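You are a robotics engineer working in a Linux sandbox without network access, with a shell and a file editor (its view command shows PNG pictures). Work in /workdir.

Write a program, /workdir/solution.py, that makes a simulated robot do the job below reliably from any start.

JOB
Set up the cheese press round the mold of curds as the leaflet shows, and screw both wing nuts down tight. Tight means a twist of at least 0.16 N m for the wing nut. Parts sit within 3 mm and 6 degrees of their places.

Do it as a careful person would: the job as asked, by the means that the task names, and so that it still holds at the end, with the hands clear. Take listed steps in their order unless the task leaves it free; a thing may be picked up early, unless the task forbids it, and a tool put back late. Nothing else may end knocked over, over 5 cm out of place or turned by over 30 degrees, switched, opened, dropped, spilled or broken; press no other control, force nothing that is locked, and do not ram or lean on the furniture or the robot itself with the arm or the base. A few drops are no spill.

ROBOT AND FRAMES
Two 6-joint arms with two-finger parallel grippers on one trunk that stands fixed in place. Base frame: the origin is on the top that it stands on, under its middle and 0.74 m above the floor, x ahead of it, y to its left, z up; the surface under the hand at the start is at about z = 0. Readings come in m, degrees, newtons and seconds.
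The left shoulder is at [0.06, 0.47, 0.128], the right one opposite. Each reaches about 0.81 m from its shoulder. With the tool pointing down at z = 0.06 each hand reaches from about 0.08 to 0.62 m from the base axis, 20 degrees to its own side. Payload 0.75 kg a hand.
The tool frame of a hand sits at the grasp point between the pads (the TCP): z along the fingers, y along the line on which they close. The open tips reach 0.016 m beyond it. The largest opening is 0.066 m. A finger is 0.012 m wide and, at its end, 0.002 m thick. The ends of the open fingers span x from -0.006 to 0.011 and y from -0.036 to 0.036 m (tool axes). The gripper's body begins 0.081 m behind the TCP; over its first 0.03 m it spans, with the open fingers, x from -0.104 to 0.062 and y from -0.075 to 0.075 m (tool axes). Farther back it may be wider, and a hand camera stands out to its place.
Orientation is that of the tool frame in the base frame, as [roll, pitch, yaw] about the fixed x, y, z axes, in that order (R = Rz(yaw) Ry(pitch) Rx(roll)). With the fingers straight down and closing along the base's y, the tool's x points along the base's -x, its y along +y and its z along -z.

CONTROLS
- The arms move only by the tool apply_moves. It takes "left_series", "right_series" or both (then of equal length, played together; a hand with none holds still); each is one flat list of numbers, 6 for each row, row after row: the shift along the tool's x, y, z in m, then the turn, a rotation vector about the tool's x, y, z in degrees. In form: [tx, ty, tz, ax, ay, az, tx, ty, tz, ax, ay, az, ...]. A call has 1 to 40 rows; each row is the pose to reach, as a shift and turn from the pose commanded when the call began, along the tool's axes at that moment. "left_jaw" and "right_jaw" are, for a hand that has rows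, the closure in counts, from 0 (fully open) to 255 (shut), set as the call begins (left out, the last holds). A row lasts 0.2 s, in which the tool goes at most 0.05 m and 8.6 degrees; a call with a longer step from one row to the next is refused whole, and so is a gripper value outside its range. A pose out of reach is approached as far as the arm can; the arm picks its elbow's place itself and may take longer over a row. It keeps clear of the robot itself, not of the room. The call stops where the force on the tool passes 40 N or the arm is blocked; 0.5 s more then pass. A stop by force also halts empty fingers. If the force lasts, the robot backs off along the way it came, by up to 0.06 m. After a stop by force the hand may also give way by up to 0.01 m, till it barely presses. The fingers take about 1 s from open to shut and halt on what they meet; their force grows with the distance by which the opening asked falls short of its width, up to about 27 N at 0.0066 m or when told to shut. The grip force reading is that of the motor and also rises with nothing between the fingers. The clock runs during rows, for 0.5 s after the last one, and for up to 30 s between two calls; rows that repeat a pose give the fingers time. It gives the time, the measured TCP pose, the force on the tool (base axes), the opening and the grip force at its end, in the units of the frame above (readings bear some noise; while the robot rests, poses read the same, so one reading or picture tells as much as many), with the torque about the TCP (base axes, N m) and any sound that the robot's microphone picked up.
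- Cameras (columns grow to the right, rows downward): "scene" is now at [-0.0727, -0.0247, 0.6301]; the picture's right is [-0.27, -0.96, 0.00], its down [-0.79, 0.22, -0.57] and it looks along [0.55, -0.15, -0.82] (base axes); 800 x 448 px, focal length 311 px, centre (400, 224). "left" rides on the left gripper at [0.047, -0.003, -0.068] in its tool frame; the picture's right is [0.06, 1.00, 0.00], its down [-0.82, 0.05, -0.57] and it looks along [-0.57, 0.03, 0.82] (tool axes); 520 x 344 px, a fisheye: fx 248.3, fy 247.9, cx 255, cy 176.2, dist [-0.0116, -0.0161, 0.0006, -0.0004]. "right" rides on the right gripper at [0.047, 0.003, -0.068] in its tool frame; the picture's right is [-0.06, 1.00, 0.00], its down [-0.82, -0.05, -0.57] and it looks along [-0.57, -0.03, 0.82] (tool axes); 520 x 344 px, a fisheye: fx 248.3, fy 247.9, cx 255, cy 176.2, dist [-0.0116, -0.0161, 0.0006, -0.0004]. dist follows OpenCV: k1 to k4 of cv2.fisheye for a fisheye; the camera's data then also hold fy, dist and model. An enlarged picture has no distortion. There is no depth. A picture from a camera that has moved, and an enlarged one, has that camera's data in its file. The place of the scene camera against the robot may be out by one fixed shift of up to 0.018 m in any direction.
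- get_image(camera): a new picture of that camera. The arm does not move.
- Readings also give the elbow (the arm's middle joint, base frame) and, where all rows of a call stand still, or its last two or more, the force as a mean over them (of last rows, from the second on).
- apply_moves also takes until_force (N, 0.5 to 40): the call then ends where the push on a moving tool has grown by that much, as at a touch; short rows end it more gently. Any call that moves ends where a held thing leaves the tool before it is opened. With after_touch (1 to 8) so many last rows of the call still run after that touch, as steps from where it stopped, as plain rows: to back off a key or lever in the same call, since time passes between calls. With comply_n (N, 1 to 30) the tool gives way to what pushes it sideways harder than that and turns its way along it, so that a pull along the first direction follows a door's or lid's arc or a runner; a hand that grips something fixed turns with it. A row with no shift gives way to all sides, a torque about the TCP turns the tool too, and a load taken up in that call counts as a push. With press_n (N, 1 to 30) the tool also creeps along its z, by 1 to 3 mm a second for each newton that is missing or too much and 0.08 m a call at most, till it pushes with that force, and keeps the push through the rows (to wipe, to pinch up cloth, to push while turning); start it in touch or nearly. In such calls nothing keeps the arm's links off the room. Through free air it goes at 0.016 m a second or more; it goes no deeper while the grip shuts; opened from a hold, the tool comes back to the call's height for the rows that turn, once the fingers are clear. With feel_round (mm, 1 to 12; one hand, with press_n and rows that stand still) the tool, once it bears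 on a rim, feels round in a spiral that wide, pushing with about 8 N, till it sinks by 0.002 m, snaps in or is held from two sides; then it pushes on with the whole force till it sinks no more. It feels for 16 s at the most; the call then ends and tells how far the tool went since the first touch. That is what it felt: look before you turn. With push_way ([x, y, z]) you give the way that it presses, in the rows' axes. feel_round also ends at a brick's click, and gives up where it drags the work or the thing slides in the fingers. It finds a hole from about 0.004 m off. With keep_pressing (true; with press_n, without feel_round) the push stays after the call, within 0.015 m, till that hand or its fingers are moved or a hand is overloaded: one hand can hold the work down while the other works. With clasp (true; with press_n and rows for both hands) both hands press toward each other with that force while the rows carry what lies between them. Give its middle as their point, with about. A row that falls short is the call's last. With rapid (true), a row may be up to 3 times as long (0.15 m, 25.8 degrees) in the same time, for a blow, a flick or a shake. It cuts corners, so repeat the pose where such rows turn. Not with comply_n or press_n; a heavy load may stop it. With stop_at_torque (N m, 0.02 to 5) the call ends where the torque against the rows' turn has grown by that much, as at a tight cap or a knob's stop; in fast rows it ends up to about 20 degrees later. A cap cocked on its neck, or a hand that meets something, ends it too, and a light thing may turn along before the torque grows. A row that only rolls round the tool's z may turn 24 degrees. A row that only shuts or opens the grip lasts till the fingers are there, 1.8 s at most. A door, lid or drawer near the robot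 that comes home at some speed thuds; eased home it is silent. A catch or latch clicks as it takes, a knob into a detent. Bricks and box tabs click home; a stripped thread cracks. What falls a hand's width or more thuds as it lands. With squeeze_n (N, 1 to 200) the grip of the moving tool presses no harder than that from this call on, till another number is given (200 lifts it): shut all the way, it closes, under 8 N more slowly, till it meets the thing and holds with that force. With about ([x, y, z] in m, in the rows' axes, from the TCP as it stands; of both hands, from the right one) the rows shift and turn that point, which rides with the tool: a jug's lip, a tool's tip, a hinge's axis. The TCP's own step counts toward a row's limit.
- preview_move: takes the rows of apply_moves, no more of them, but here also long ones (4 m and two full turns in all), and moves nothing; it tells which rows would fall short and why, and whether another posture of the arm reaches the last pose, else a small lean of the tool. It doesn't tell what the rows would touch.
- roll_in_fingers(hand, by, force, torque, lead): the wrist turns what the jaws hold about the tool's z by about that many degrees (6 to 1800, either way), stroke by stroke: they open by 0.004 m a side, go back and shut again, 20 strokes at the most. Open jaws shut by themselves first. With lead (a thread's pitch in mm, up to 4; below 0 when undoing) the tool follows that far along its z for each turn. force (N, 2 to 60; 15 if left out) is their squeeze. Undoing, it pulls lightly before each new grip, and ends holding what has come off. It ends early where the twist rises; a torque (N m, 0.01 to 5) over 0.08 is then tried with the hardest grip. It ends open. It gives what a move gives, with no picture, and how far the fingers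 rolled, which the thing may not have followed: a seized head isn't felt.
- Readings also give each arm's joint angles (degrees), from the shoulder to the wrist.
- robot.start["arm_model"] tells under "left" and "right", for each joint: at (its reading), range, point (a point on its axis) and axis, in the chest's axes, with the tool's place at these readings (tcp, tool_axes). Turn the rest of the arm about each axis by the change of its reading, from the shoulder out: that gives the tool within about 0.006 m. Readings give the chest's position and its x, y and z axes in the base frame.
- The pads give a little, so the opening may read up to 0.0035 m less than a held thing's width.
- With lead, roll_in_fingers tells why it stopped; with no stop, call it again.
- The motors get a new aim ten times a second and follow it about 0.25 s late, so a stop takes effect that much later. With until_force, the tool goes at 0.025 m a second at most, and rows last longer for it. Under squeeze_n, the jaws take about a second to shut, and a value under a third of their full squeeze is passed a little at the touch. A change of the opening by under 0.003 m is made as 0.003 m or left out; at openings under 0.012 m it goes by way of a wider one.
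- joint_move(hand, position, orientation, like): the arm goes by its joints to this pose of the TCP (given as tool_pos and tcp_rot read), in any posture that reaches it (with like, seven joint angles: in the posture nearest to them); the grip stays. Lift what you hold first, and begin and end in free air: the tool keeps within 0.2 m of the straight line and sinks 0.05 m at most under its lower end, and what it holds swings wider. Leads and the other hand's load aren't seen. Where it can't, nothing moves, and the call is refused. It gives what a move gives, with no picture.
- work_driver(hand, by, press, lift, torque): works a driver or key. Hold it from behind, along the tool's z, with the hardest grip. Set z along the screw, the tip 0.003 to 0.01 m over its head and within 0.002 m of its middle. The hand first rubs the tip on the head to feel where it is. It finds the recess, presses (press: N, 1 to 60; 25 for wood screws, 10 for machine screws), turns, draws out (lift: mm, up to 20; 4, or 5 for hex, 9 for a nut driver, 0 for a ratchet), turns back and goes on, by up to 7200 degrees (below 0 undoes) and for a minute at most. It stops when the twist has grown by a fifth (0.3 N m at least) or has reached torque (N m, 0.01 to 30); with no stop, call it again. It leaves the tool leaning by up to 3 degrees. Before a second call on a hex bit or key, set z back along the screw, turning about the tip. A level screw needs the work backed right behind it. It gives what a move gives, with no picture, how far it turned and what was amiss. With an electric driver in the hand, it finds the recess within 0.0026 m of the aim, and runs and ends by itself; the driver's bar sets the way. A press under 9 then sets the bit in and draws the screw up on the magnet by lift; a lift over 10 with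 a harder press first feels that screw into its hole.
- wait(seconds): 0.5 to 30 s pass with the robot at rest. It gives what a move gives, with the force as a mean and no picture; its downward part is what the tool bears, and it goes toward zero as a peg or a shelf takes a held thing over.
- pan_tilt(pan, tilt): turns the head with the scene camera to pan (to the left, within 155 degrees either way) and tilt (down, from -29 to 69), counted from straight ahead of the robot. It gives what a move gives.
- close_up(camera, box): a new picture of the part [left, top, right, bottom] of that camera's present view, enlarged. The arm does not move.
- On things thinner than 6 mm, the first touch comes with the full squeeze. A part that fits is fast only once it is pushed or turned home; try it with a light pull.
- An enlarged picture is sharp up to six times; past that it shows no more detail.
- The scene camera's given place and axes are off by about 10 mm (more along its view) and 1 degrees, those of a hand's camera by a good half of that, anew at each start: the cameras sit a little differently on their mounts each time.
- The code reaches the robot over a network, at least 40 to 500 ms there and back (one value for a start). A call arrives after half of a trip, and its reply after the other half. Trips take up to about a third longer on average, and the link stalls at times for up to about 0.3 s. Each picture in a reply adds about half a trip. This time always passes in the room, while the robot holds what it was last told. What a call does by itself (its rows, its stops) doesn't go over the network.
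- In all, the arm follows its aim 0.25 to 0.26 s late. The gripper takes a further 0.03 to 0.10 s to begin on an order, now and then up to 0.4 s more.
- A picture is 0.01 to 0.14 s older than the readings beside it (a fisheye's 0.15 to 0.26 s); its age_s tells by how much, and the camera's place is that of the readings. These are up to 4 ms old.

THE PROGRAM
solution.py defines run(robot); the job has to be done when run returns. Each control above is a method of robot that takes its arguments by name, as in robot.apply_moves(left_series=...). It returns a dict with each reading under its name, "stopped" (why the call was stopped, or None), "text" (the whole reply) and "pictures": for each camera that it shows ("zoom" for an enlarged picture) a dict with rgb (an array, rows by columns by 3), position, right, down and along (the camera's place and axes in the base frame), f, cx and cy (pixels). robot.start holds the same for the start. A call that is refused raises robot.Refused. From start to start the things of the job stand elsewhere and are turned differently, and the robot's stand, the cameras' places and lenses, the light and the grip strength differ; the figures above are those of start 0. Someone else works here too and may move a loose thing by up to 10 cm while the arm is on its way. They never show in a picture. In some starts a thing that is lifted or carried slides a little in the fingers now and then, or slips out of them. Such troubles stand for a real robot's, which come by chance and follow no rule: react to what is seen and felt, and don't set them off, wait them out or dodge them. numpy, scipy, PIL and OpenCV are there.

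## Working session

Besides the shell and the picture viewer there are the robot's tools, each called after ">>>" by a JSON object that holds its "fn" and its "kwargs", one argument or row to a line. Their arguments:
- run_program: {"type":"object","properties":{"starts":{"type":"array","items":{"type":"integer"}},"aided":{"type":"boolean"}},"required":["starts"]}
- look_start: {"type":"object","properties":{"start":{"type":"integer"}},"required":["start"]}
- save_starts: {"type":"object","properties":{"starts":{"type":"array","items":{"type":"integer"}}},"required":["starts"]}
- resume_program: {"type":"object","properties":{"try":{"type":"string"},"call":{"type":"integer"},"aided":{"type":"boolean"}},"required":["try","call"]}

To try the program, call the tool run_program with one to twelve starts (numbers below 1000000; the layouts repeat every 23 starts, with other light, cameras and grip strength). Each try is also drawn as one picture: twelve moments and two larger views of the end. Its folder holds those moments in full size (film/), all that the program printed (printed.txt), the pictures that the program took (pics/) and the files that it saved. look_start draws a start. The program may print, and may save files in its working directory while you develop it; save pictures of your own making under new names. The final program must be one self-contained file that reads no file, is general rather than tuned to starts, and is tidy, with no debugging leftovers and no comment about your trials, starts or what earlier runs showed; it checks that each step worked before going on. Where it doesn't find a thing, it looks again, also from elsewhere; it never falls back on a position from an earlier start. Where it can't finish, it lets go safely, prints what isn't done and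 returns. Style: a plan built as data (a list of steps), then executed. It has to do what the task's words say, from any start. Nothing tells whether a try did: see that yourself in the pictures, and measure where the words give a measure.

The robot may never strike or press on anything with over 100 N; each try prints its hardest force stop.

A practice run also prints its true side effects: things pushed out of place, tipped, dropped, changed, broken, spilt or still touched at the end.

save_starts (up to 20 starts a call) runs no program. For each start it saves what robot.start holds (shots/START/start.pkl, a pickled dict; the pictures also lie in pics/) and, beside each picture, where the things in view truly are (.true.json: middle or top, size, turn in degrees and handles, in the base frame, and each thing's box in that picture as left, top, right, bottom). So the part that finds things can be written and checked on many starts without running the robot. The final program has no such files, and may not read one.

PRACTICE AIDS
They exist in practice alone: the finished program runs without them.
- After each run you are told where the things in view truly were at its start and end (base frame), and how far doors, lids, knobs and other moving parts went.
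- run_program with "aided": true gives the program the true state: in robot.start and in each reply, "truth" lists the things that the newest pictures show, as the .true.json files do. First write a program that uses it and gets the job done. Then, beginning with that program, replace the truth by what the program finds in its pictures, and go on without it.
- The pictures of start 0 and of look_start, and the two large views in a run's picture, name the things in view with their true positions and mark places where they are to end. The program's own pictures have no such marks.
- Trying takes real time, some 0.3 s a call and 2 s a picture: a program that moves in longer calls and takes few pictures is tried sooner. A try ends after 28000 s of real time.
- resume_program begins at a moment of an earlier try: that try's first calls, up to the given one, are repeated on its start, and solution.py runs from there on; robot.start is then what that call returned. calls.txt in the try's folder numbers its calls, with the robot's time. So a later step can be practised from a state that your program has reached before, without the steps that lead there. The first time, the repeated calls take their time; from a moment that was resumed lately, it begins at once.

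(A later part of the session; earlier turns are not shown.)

```bash
cd /workdir; cat src/k_plan*; cat dev/trace.py dev/aid.py dev/e11.py dev/sm.py
```

```text
# ---------------------------------------------------------------- mounting a part

SPOTS = [(0.14, 0.0)] + [(x, y * side) for side in (-1, 1) for x, y in (
    (0.14, 0.04), (0.14, 0.08), (0.15, 0.13), (0.27, 0.27), (0.38, 0.3), (0.3, 0.37), (0.37, 0.41))]


def seat(bench, step):
    """The place where a step's part is to rest."""
    base = bench.mounted[step.base] if step.base else BOARD.at(bench.press)
    threaded = step.kind == 'nut'
    level = ROD_TOP if threaded else base.T[2, 3] + step.rest
    middle = base.T if step.rod is None else bench.press @ shift(y=step.rod * ROD_SIDE)
    mouth = base.T[2, 3] + step.mouth if step.rod is None else ROD_TOP
    highest = max(base.skin(0.02)[:, 2].max(), mouth)
    poses = shift(*middle[:2, 3], level) @ turn('z', heading(bench.press) + np.pi / 2) @ np.array(
        TWO_WAYS if step.kind == 'bar' else ROUND)
    if threaded:
        wrist = bench.arms[step.rod < 0].solve(poses @ KINDS['nut'].grips[0].T)[:, 5]
        poses = poses[np.abs(wrist + 90 * DEG) < 45 * DEG]
    return Place(poses, highest - level + 0.015, mouth - level, step.give, threaded)


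def seated(body, place):
    """Whether an upright body rests in a place."""
    misses = np.array([body.at(T).leads for T in place.poses]) - body.leads
    return (tilt(body.T) < 4.5 * DEG and np.abs(misses[0, :, 2].mean()) < place.give + 2.5 * MM
            and np.linalg.norm(misses[..., :2], axis=-1).max(-1).min() < 2.2 * MM)


def serves(arm, T):
    """Whether an arm reaches a pose from straight above."""
    return np.isfinite(strain(arm, T @ np.array(turns([180], 90)), STANDOFF).min())


def rests(bench, body, attitudes, spots):
    """Poses in which a part may be laid down at those of some spots that are level and free."""
    others = [STAND, *(thing for thing in bench.things(body) if thing.solids is not BOARD.solids)]
    size, poses = np.linalg.norm(body.half), []
    laid = [T @ shift(*-body.middle) for T in attitudes]
    laid = [shift(z=-body.at(T).skin(2 * MM)[:, 2].min()) @ T for T in laid]
    for spot in np.array(spots):
        levels = {bench.level(spot + (size + 8 * MM) * T[:2, 0]) for T in turns([0], 45)}
        middle = np.array([*spot, max(levels)])
        if len(levels) == 1 and min(other.distance(middle[None], 0.2)[0] for other in others) > size + 0.01:
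            poses += [shift(*middle) @ T for T in laid]
    return np.array(poses).reshape(-1, 4, 4)


def toward_arm(bench, poses):
    """Those of some lying poses whose top points to the shoulder of an arm that reaches them."""
    chosen = np.zeros(len(poses), bool)
    for arm in bench.arms:
        ways = (arm.shoulder - poses)[:, :2, 3]
        chosen |= ((unit(ways) * poses[:, :2, 2]).sum(1) > np.cos(25 * DEG)) & (np.linalg.norm(ways, axis=1) < 0.5)
    return poses[chosen]


def next_move(bench, body, place):
    """The move that brings a part to its place, or else stands it up within reach of that, or lays it better."""
    kind, grips = kind_of(body), kind_of(body).turning or kind_of(body).grips
    arms = [arm for arm in bench.arms if serves(arm, shift(z=0.01) @ place.poses[0])] or bench.arms
    handy = [spot for spot in SPOTS if any(serves(arm, shift(*spot)) for arm in arms)]
    move = best_move(bench, kind.grips, body, place)
    move = move or best_move(bench, grips, body, Place(rests(bench, body, turns(kind.settling, 15), handy)))
    if kind.turning and (not move or (move.place is not place and move.cost > 6)):
        lying = toward_arm(bench, rests(bench, body, turns([90, -90], 15), SPOTS))
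        move = best_move(bench, grips, body, Place(lying)) or move
    if not move:
        raise Setback('no grip is free')
    return move


def mount(bench, step):
    """Puts a part in its place, and makes sure that it rests there."""
    for _ in range(6):
        body = bench.locate(step.kind)
        place = seat(bench, step)
        if seated(body, place):
            bench.mounted[step.name] = squared(body, body.T[2, 3] if place.give else place.poses[0, 2, 3])
            bench.forget(body)
            return
        move = next_move(bench, body, place)
        take(bench, move, body)
        insert(bench, move.arm)
        let_go(bench, move.arm)
    raise Setback('the part does not stay in its place')


# ---------------------------------------------------------------- screwing the nuts down

PITCH = 1.25 * MM
HUB = KINDS['nut'].grips[0]._replace(opening=56 * MM)
LAST_ROLL = 170 * DEG
# The twist (N m) that the wrist has to read: the 0.16 asked, with ample room for the friction of its joint.
TIGHT = 0.4


def over_hub(arm, nut):
    """The tool pose on a nut's hub, across its wings, from which the wrist has half a turn to go."""
    tools = nut.T @ np.array(TWO_WAYS) @ HUB.T
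    return tools[np.abs(arm.solve(tools)[:, 5] + 80 * DEG).argmin()]


def find_nut(bench, arm, name):
    """Measures where a nut on its rod stands under the open hand, and how it is turned."""
    nut = bench.mounted[name]
    view = arm.look(surroundings(nut, 0.015))
    for spread in (14, 45):
        support, seen = best_fit(nut, [view], np.array([1.5, 1.5, 0.5, 0.2, 0.2, spread]), bench.things(nut), nut.T)
        if support > 0.5:
            bench.mounted[name] = squared(seen, nut.T[2, 3])
            return over_hub(arm, bench.mounted[name])
    raise Setback(f'the {name} is not seen on its rod')


def reach_nut(bench, arm, name):
    """Brings the open hand down round a nut on its rod."""
    bench.park(but=arm)
    arm.set_gap(HUB.opening)
    bench.travel(arm, arm.solve(shift(z=STANDOFF) @ over_hub(arm, bench.mounted[name])))
    tool = find_nut(bench, arm, name)
    arm.roll(arm.solve(tool)[5] - arm.q[5])
    align(arm, shift(z=STANDOFF) @ tool, FINGER_TIPS, 2 * MM)
    slide(arm, tool)


def half_turn(bench, arm, name, step):
    """Takes a nut by its hub and gives it half a turn, in steps. Returns the twist at which it halted, if it did."""
    back = arm.solve(over_hub(arm, bench.mounted[name]))[5] - arm.q[5]
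    if abs(back) > 10 * DEG:
        arm.roll(back)
    align(arm, find_nut(bench, arm, name), FINGER_TIPS, 1.0 * MM)
    arm.set_gap(0)
    if abs(arm.gap - HUB.width + 1.5 * MM) > 3 * MM:
        raise Setback(f'the fingers missed the {name}')
    nut, before, twist = bench.mounted[name], arm.q[5], 0.0
    if arm.roll(min(np.pi, LAST_ROLL - before), step, stop_at_torque=0.18):
        last = min(arm.q[5] + 45 * DEG, LAST_ROLL)
        while twist < TIGHT and arm.q[5] < last and not arm.roll(2.5 * DEG):
            twist = arm.twist
    turned = arm.q[5] - before
    bench.mounted[name] = nut.at(nut.T @ shift(z=-PITCH * turned / (2 * np.pi)) @ turn('z', -turned))
    arm.send(arm.q[None], free=False)
    arm.set_gap(HUB.opening)
    return twist


def screw(bench, step):
    """Turns a nut down till it is a gap above its collar or, with no gap, till it is tight on it."""
    arm, collar = bench.arms[step.rod < 0], bench.mounted[step.collar]

    def gap():
        return bench.mounted[step.nut].T[2, 3] - collar.T[2, 3] - 2 * collar.middle[2]

    reach_nut(bench, arm, step.nut)
    for _ in range(30):
        twist = half_turn(bench, arm, step.nut, 22 * DEG if gap() > 1.5 * MM else 8 * DEG)
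        if twist > TIGHT or gap() < (step.gap or -3 * MM):
            break
    slide(arm, shift(z=STANDOFF) @ arm.T)
    if not step.gap:
        nut = bench.inspect(bench.mounted[step.nut])
        if nut:
            bench.mounted[step.nut] = squared(nut, nut.T[2, 3])
        if not nut or twist < TIGHT or abs(gap()) > 3.5 * MM:
            raise Setback(f'the {step.nut} is not tight on its collar')
        print(f'The {step.nut} bore a twist of {twist:.2f} N m.')


# ---------------------------------------------------------------- the job

Mount = collections.namedtuple('Mount', 'name kind base rest mouth rod give', defaults=(None, None, 0.0))
Screw = collections.namedtuple('Screw', 'name nut collar rod gap')
Look = collections.namedtuple('Look', 'name method')
ACTIONS = {Look: lambda bench, step: step.method(bench), Mount: mount, Screw: screw}
PLAN = [
    Look('calibrating the arms', Bench.calibrate),
    Look('finding the parts', Bench.survey),
    Mount('drip pan', 'pan', None, SLAB[2], SLAB[2] + 14 * MM),
    Mount('mold', 'mold', 'drip pan', 4 * MM, 10 * MM),
    Mount('follower', 'follower', 'mold', 52 * MM, 85 * MM, give=10 * MM),
    Mount('pusher', 'pusher', 'follower', 10 * MM, 32 * MM),
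    Mount('cross bar', 'bar', 'pusher', 50 * MM, rod=0),
    Mount('right collar', 'collar', 'cross bar', 20 * MM, rod=-1),
    Mount('left collar', 'collar', 'cross bar', 20 * MM, rod=1),
    Mount('right wing nut', 'nut', 'right collar', None, rod=-1, give=5 * MM),
    Mount('left wing nut', 'nut', 'left collar', None, rod=1, give=5 * MM),
    Screw('running the left wing nut down', 'left wing nut', 'left collar', 1, 1.2 * MM),
    Screw('tightening the right wing nut', 'right wing nut', 'right collar', -1, None),
    Screw('tightening the left wing nut', 'left wing nut', 'left collar', 1, None),
]
TRIES = 8


def clear_hands(bench):
    """Sets down what the hands hold and raises them well above everything."""
    for arm in bench.arms:
        if arm.load:
            put_back(bench, arm)
        elif arm.grips:
            arm.set_gap(arm.gap + 14 * MM)
        raised = (shift(z=rise) @ arm.T for rise in np.arange(0.26 - arm.T[2, 3], 0.01, -0.02))
        T = next((T for T in raised if arm.leeway(arm.solve(T)) > 2 * DEG and straight(arm, T) is not None), None)
        if T is not None:
            slide(arm, T)


def recover(bench):
    """Frees the hands after a setback and looks at everything anew."""
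    clear_hands(bench)
    if bench.boards:
        bench.survey()


def finish(bench):
    clear_hands(bench)
    bench.park()


def persist(bench, name, action):
    """Tries an action again and again till it works. Returns whether it did."""
    for attempt in range(TRIES):
        try:
            if attempt:
                recover(bench)
            action()
            return True
        except (Setback, bench.robot.Refused) as setback:
            print(f'Setback with {name}: {setback}')
    return False


def run(robot):
    bench, steps = Bench(robot), list(PLAN)
    while steps and persist(bench, steps[0].name, lambda: ACTIONS[type(steps[0])](bench, steps[0])):
        steps.pop(0)
    persist(bench, 'clearing the hands', lambda: finish(bench))
    print('Not done: ' + ', '.join(step.name for step in steps) if steps else 'The press is set up and tight.')

# ---- dev tracing
import os
_T=dict(n=0,views=[],b=None,F=None)
def _calls(): return len(_T['b'].robot.log)-1 if _T['b'] else 0
_tf=open('trace.txt','w')
def _say(*a): print(f'[{_calls()}]',*a,file=_tf,flush=True)
_print=print
def print(*a,**k): _print(*a,**k) if k or not str(a[0]).startswith('Setback') else None
def _kind(body): return next((k for k,v in KINDS.items() if v.shape.solids is body.solids),'?')
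def _truth(body):
    for n,k,r in _T['b'].robot.log[::-1][:3]:
        if r.get('truth'):
            c=[carry(_T.setdefault('F0',frame_of(_T['b'])),t['centre'])-body.centre for t in r['truth'] if _kind(body) in t['name']]
            if c: return 'err '+str(-min(c,key=np.linalg.norm)/MM)
    return ''
def _pic(tag,view,bodies,others=()):
    im=view.raw.copy()
    for b,col in [(b,(0,255,0)) for b in bodies]:
        P,_=b.outline(view.eye,7/view.scale(b.centre),[o for o in (*others,*view.screens) if o.solids is not b.solids])
        for u in view.project(P):
            if abs(u).max()<5000: cv2.circle(im,tuple(np.round(u*16).astype(int).tolist()),14,col,-1,cv2.LINE_AA,4)
    _T['n']+=1; cv2.imwrite(f"v{_T['n']:03d}_{_calls()}_{tag}.jpg",im[...,::-1])
def _pk(b): return (_kind(b) if _kind(b)!='?' else next((k for k in('PRESS','BOARD','PEGS','HAND') if globals()[k].solids is b.solids),'fingers'),b.T,b.half)
def _keep(tag,views,body,others,**k):
    _T['views'].append(dict(tag=tag,call=_calls(),body=_pk(body),others=[_pk(o) for o in others],truth=_T['b'].robot.log[-1][2].get('truth'),F=frame_of(_T['b']),
        views=[(dict(jpg=cv2.imencode('.jpg',v.raw,[1,97])[1],f=v.f,cx=v.centre[0]+.5,cy=v.centre[1]+.5),v.T,[_pk(o) for o in v.screens],v.white) for v in views],**k))
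def _wrap(holder,name):
    def deco(f):
        old=holder[name] if isinstance(holder,dict) else getattr(holder,name)
        new=lambda *a,**k:f(old,*a,**k)
        holder.__setitem__(name,new) if isinstance(holder,dict) else setattr(holder,name,new)
    return deco
G=globals()
@_wrap(Bench,'__init__')
def _(old,s,r):
    _T['b']=s; old(s,r)
    if 'STATE' in G:
        restored(r,s)
        while PLAN[0].name!=FROM: PLAN.pop(0)
    if 'LAST' in G:
        while PLAN[-1].name!=LAST: PLAN.pop()
@_wrap(Arm,'look')
def _(old,s,p): _T['arm']=s; _T['view']=old(s,p); return _T['view']
@_wrap(Setback,'__init__')
def _(old,s,*a): old(s,*a); _say('SETBACK',*a,[f.name for f in traceback.extract_stack()[-9:-2] if f.name not in('_','<lambda>')])
@_wrap(Bench,'find_loose')
def _(old,s,names,views):
    t=_time.process_time(); r=old(s,names,views); _say('found',len(views),'views',round(_time.process_time()-t),'s',{k:[(b.centre/MM).round().astype(int).tolist() for b in v] for k,v in s.loose.items() if v and k in names})
    if _T.setdefault('sv',0) or len(views)>2:
        for v in views: _pic('survey',v,sum(s.loose.values(),[]))
    _T['sv']+=1
@_wrap(Bench,'follow_press')
def _(old,s):
    p=s.press; _T.setdefault('F0',frame_of(s)); old(s)
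    if p is not s.press: _say('PRESS MOVED',difference(s.press,p)/UNITS)
@_wrap(G,'adjust_arm')
def _(old,arm,press,sights):
    r=old(arm,press,sights)
    if len(sights)>=9: _say('calib',arm.side,len(sights),f'{r:.2f}',arm.offsets/DEG)
    return r
@_wrap(G,'recognised')
def _(old,kind,views,guess,others):
    s,b=old(kind,views,guess,others); _say(' seen',_kind(b),f'{s:.2f}',b.centre/MM,f'tilt {tilt(b.T)/DEG:.1f} roll {np.arcsin(b.T[2,0])/DEG:.0f}',_truth(b))
    for v in views: _pic('seen_'+_kind(b),v,[b],others)
    _keep('seen',views,guess,others,result=b.T); return s,b
@_wrap(G,'best_fit')
def _(old,body,views,spread,others,P):
    s,b=old(body,views,spread,others,P)
    if spread[0]==3.5: return s,b
    if _T['arm'].load or s<0.6: _say('  held',_kind(b),f'{s:.2f}',(difference(inverse(P)@b.T@inverse(body.T)@P,np.eye(4))/UNITS).round(1),f'gap {_T["arm"].gap/MM:.1f}',_truth(b))
    for view in views: _pic('held_'+_kind(b),view,[b],others)
    _keep('held',views,body,others,result=b.T,tool=P,held=True); return s,b
@_wrap(G,'check_unmoved')
def _(old,bench,arm,body,guess):
    try: old(bench,arm,body,guess)
    except Setback: _pic('moved_'+_kind(body),_T['view'],[body],bench.things(guess)); _say('  ',_truth(body)); raise
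    finally: _keep('unmoved',[_T['view']],body,bench.things(guess),tool=arm.T)
@_wrap(G,'best_move')
def _(old,bench,grips,body,place):
    t=_time.process_time(); m=old(bench,grips,body,place); t=round(_time.process_time()-t,1)
    if not m: _say(' no move',t); return m
    ln=lambda T:round(np.arccos(-T[2,2])/DEG)
    _say(' move',m.arm.side,f'cost {m.cost:.2f} width {m.grip.width/MM:.0f} open {m.grip.opening/MM:.0f} gripcost {m.grip.cost:.2f} lean',ln(m.body.T@m.grip.T),ln(m.goal@m.grip.T),'to',m.goal[:3,3]/MM,round(tilt(m.goal)/DEG),t,'s','G:'+('scoop' if m.grip.sink else 'tips' if m.grip.width>.02 else 'wing' if abs(carry(m.grip.T,[0,0,TIP])[0])>.009 else 'hub') if _kind(body)=='nut' else ''); return m
@_wrap(G,'lower')
def _(old,arm,start,level,*a):
    p=(arm.T@arm.load.T)[:3,3]; h=old(arm,start,level,*a); _say('  lowered',(p/MM).round(1),'->',((arm.T@arm.load.T)[:3,3]/MM).round(1),f'left {h/MM:.1f}',arm.readings[arm.side+'_ft_force'],_truth(arm.carried()[0])); return h
@_wrap(G,'start_thread')
def _(old,arm):
    z=arm.T[2,3]; r=old(arm); _say('  thread',r,f'dz {(arm.T[2,3]-z)/MM:.1f}',arm.force,f'gap {arm.gap/MM:.1f}',_truth(arm.carried()[0])); return r
@_wrap(G,'half_turn')
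def _(old,bench,arm,name,*a):
    c=_calls(); r=old(bench,arm,name,*a); L=[x[2] for x in bench.robot.log[c:] if 'stop_at_torque' in x[1]][-1]
    if L['stopped'] or np.linalg.norm(L[arm.side+'_ft_force'])>12: _say('  turn',arm.side,f'twist {r:.2f} z {bench.mounted[name].T[2,3]/MM:.1f} calls {_calls()-c}',L[arm.side+'_ft_force'],_truth(bench.mounted[name]),(L['stopped'] or '')[:60])
    return r
@_wrap(G,'align')
def _(old,arm,T,points,tol,*a):
    c=_calls(); r=old(arm,T,points,tol,*a)
    if _calls()-c>5: _say('  align',_calls()-c,'calls',(difference(arm.T,T)/UNITS).round(1))
    return r
def checkpoint(bench,name):
    _say('STEP',name,'t',max(a.readings['clock'] for a in bench.arms))
    def arm(a):
        d={k:v for k,v in a.__dict__.items() if k not in('robot','readings','given','friction','load','lens','move')}
        d['lens']={**a.lens,'rgb':a.lens['rgb'].shape}
        return d,copy.deepcopy(a.friction.__dict__),(a.given.shoulder,a.given.links),a.load and _pk(a.load)
    o=bench.overview
    if not o: return
    rest={k:v for k,v in bench.__dict__.items() if k not in('mistaken','robot','arms','overview','boards','loose','mounted')}
    _T.setdefault('states',{})[name]=pickle.dumps(dict(calls=_calls()+_T.get('before',0),rest=rest,over=(o.T,o.f,o.centre,o.size,o.white),boards=[_pk(b) for b in bench.boards],
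        loose={k:[b.T for b in v] for k,v in bench.loose.items()},mounted={k:_pk(b) for k,b in bench.mounted.items()},arms=[arm(a) for a in bench.arms]))
def _unpk(p): return (KINDS[p[0]].shape if p[0] in KINDS else G[p[0]]).at(p[1])
def restored(robot,b):
    import base64
    S=pickle.loads(base64.b64decode(STATE));  b.mistaken=[]; b.__dict__.update(S['rest']); r=robot.wait(seconds=0.5); _T['before']=S['calls']
    o=b.overview=View.__new__(View); o.T,o.f,o.centre,o.size,o.white=S['over']; o.screens=()
    b.boards=[_unpk(p) for p in S['boards']]; b.loose={k:[KINDS[k].shape.at(T) for T in v] for k,v in S['loose'].items()}; b.mounted={k:_unpk(p) for k,p in S['mounted'].items()}; b.arms=[]
    for d,f,g,l in S['arms']:
        a=Arm.__new__(Arm); a.__dict__.update(d); a.robot,a.readings,a.given,a.friction,a.load=robot,r,Linkage(*g),Friction(),l and _unpk(l)
        a.move=None; a.friction.__dict__.update(f); a.lens['rgb']=np.zeros(a.lens['rgb']); b.arms.append(a)
    return b
@_wrap(G,'persist')
def _(old,bench,name,action):
    checkpoint(bench,name); return old(bench,name,action)
@_wrap(Rec,'save')
def _(old,s):
    old(s); pickle.dump(_T['views'],open('views.pkl','wb')); pickle.dump(_T.get('states'),open('states.pkl','wb')); print('cpu',round(_time.process_time()))
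U6=np.array([MM]*3+[DEG]*3)
def truth_of(b,r=None):
    r=r or b.robot.get_image(camera='scene')
    return r['truth']
def frame_of(b):
    cy=round(b.press[1,3]/0.05)*0.05
    return b.press@shift(-0.305,-cy)
def keep(views,name='views.pkl'):
    pickle.dump([(tag,dict(rgb=v.raw,f=v.f,cx=v.centre[0]+.5,cy=v.centre[1]+.5),v.T,hand) for tag,v,hand in views],open(name,'wb'))
_vi=View.__init__
def _init(s,p,T,*a): _vi(s,p,T,*a); s.raw=np.asarray(p['rgb'],np.uint8)
View.__init__=_init

def one_wing(angle,width,depths):
    return [grip for side in (-1, 1) for grip in pinches(shift(side * 17.3 * MM, 0, 15.4 * MM) @ turn('y', side * angle * DEG) @ ALONG_X, width, depths,
        [face + lean for face in (-90, 90) for lean in range(-40, 41, 10)], (10,))]
def main(robot):
    b=Bench(robot); persist(b,'cal',b.calibrate); persist(b,'sv',b.survey); kind=KINDS['nut']
    KINDS['nut']=kind._replace(play=(3,1,3,9,9,14)); kind=KINDS['nut']
    b.loose['nut'].sort(key=lambda n:-n.centre[0]); rng=np.random.default_rng(int(abs(b.arms[0].offsets[0])*1e6)); out=[]; last=None
    fams={'W32':one_wing(32,13,[6,4]),'W45':one_wing(45,13.5,[6,4]),'W58':one_wing(58,14,[6,4])}; order=list(fams); rng.shuffle(order); n=0
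    spots=[s for s in SPOTS if s[1]<-.03]
    while _calls()<760:
        try:
            body=b.locate('nut'); up=tilt(body.T)<20*DEG
            if last: out.append(last+('UP' if up else f't{tilt(body.T)/DEG:.0f}')); _say('RESULT',out[-1]); last=None
            b.failed_grips=[]; move=None
            if not up:
                name=order[n%3]; move=best_move(b,fams[name],body,Place(rests(b,body,turns(kind.settling,15),spots)))
                n+=bool(move)
            if not move:
                name='lay'; P=rests(b,body,turns([90,-90],15),spots); P=toward_arm(b,P); P=P[rng.random(len(P))<.5]
                move=best_move(b,kind.turning,body,Place(P))
            if not move: b.loose['nut'].reverse(); n+=1; continue
            last=f"{name} r{np.arcsin(body.T[2,0])/DEG:.0f} lean {np.arccos(-(move.body.T@move.grip.T)[2,2])/DEG:.0f}/{np.arccos(-(move.goal@move.grip.T)[2,2])/DEG:.0f} t{tilt(move.goal)/DEG:.0f} gc{move.grip.cost:.1f} "
            take(b,move,body); a=move.arm
            d=difference(inverse(move.grip.T)@inverse(a.load.T),np.eye(4))/UNITS; g=inverse(a.load.T); g=g if g[0,3]>0 else turn('z',np.pi)@g
            last+=f"gap {a.gap/MM:.1f} ang {wrapped(np.arctan2(-g[2,1],g[0,1]),np.pi)/DEG:.0f} off {np.arcsin(g[1,1])/DEG:.0f} at {(carry(g,[0,0,TIP-.005])/MM).round()} "
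            insert(b,a); last+=f"gap {a.gap/MM:.1f} "; let_go(b,a)
        except Setback as e:
            if last: last+='!!'+str(e)[-70:].replace('; the commanded pose is now the measured one','')+' '
            for _ in range(3):
                try: recover(b); b.loose['nut'].sort(key=lambda n:-n.centre[0]); break
                except Setback: pass
    print(sum(o.endswith('UP') for o in out if o[0]=='W'),'of',sum(o[0]=='W' for o in out))
import sys,re,glob,os
for run in sys.argv[1:]:
  for d in sorted(glob.glob(f'/workdir/runs/{run}*')):
    f=d+'/trace.txt' if os.path.exists(d+'/trace.txt') else d+'/printed.txt'
    out=[];kind=''
    for l in open(f):
        m=re.match(r'\[(\d+)\] +(.*)',l)
        if not m: continue
        c,t=m.groups()
        if t.startswith('STEP'): out.append('\n  '+' '.join(t.split()[1:-2])[:16]+':') if 0 else None; kind=t
        elif t.startswith('seen'): k=t.split()[1]; st=re.search(r'tilt ([\d.]+) roll (-?\d+)',t); last=f'{k} t{float(st[1]):.0f}r{st[2]}'
        elif t.startswith('move') and re.search('nut|collar|pusher',kind):
            m=re.search(r'move (\w)\w+ cost ([\d.]+) width (\d+) open (\d+) gripcost ([\d.]+) lean (\d+) (\d+) to \[ *([-\d.]+) +([-\d.]+) +([-\d.]+) *\] (\d+)(.*)',t)
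            if float(m[10])<100: out.append(f'\n  [{c}] {last} {m[1]} w{m[3]}/{m[4]} gc{float(m[5]):.1f} {m[12][-9:] if "G" in m[12] else ""} lean {m[6]}/{m[7]} ->{float(m[8]):.0f},{float(m[9]):.0f} t{m[11]}')
        elif t.startswith('SETBACK'): out.append(f' !![{c}] '+re.sub(r'stopped in row \d+ \(\w+ hand\): |the |\(the readings.*one|; the commanded.*one','',t[8:t.rindex('[')])[:60]+'@'+'.'.join(re.findall(r"'(\w+)'",t[t.rindex('['):])[-3:]))
    print(os.path.basename(d),''.join(out))
```

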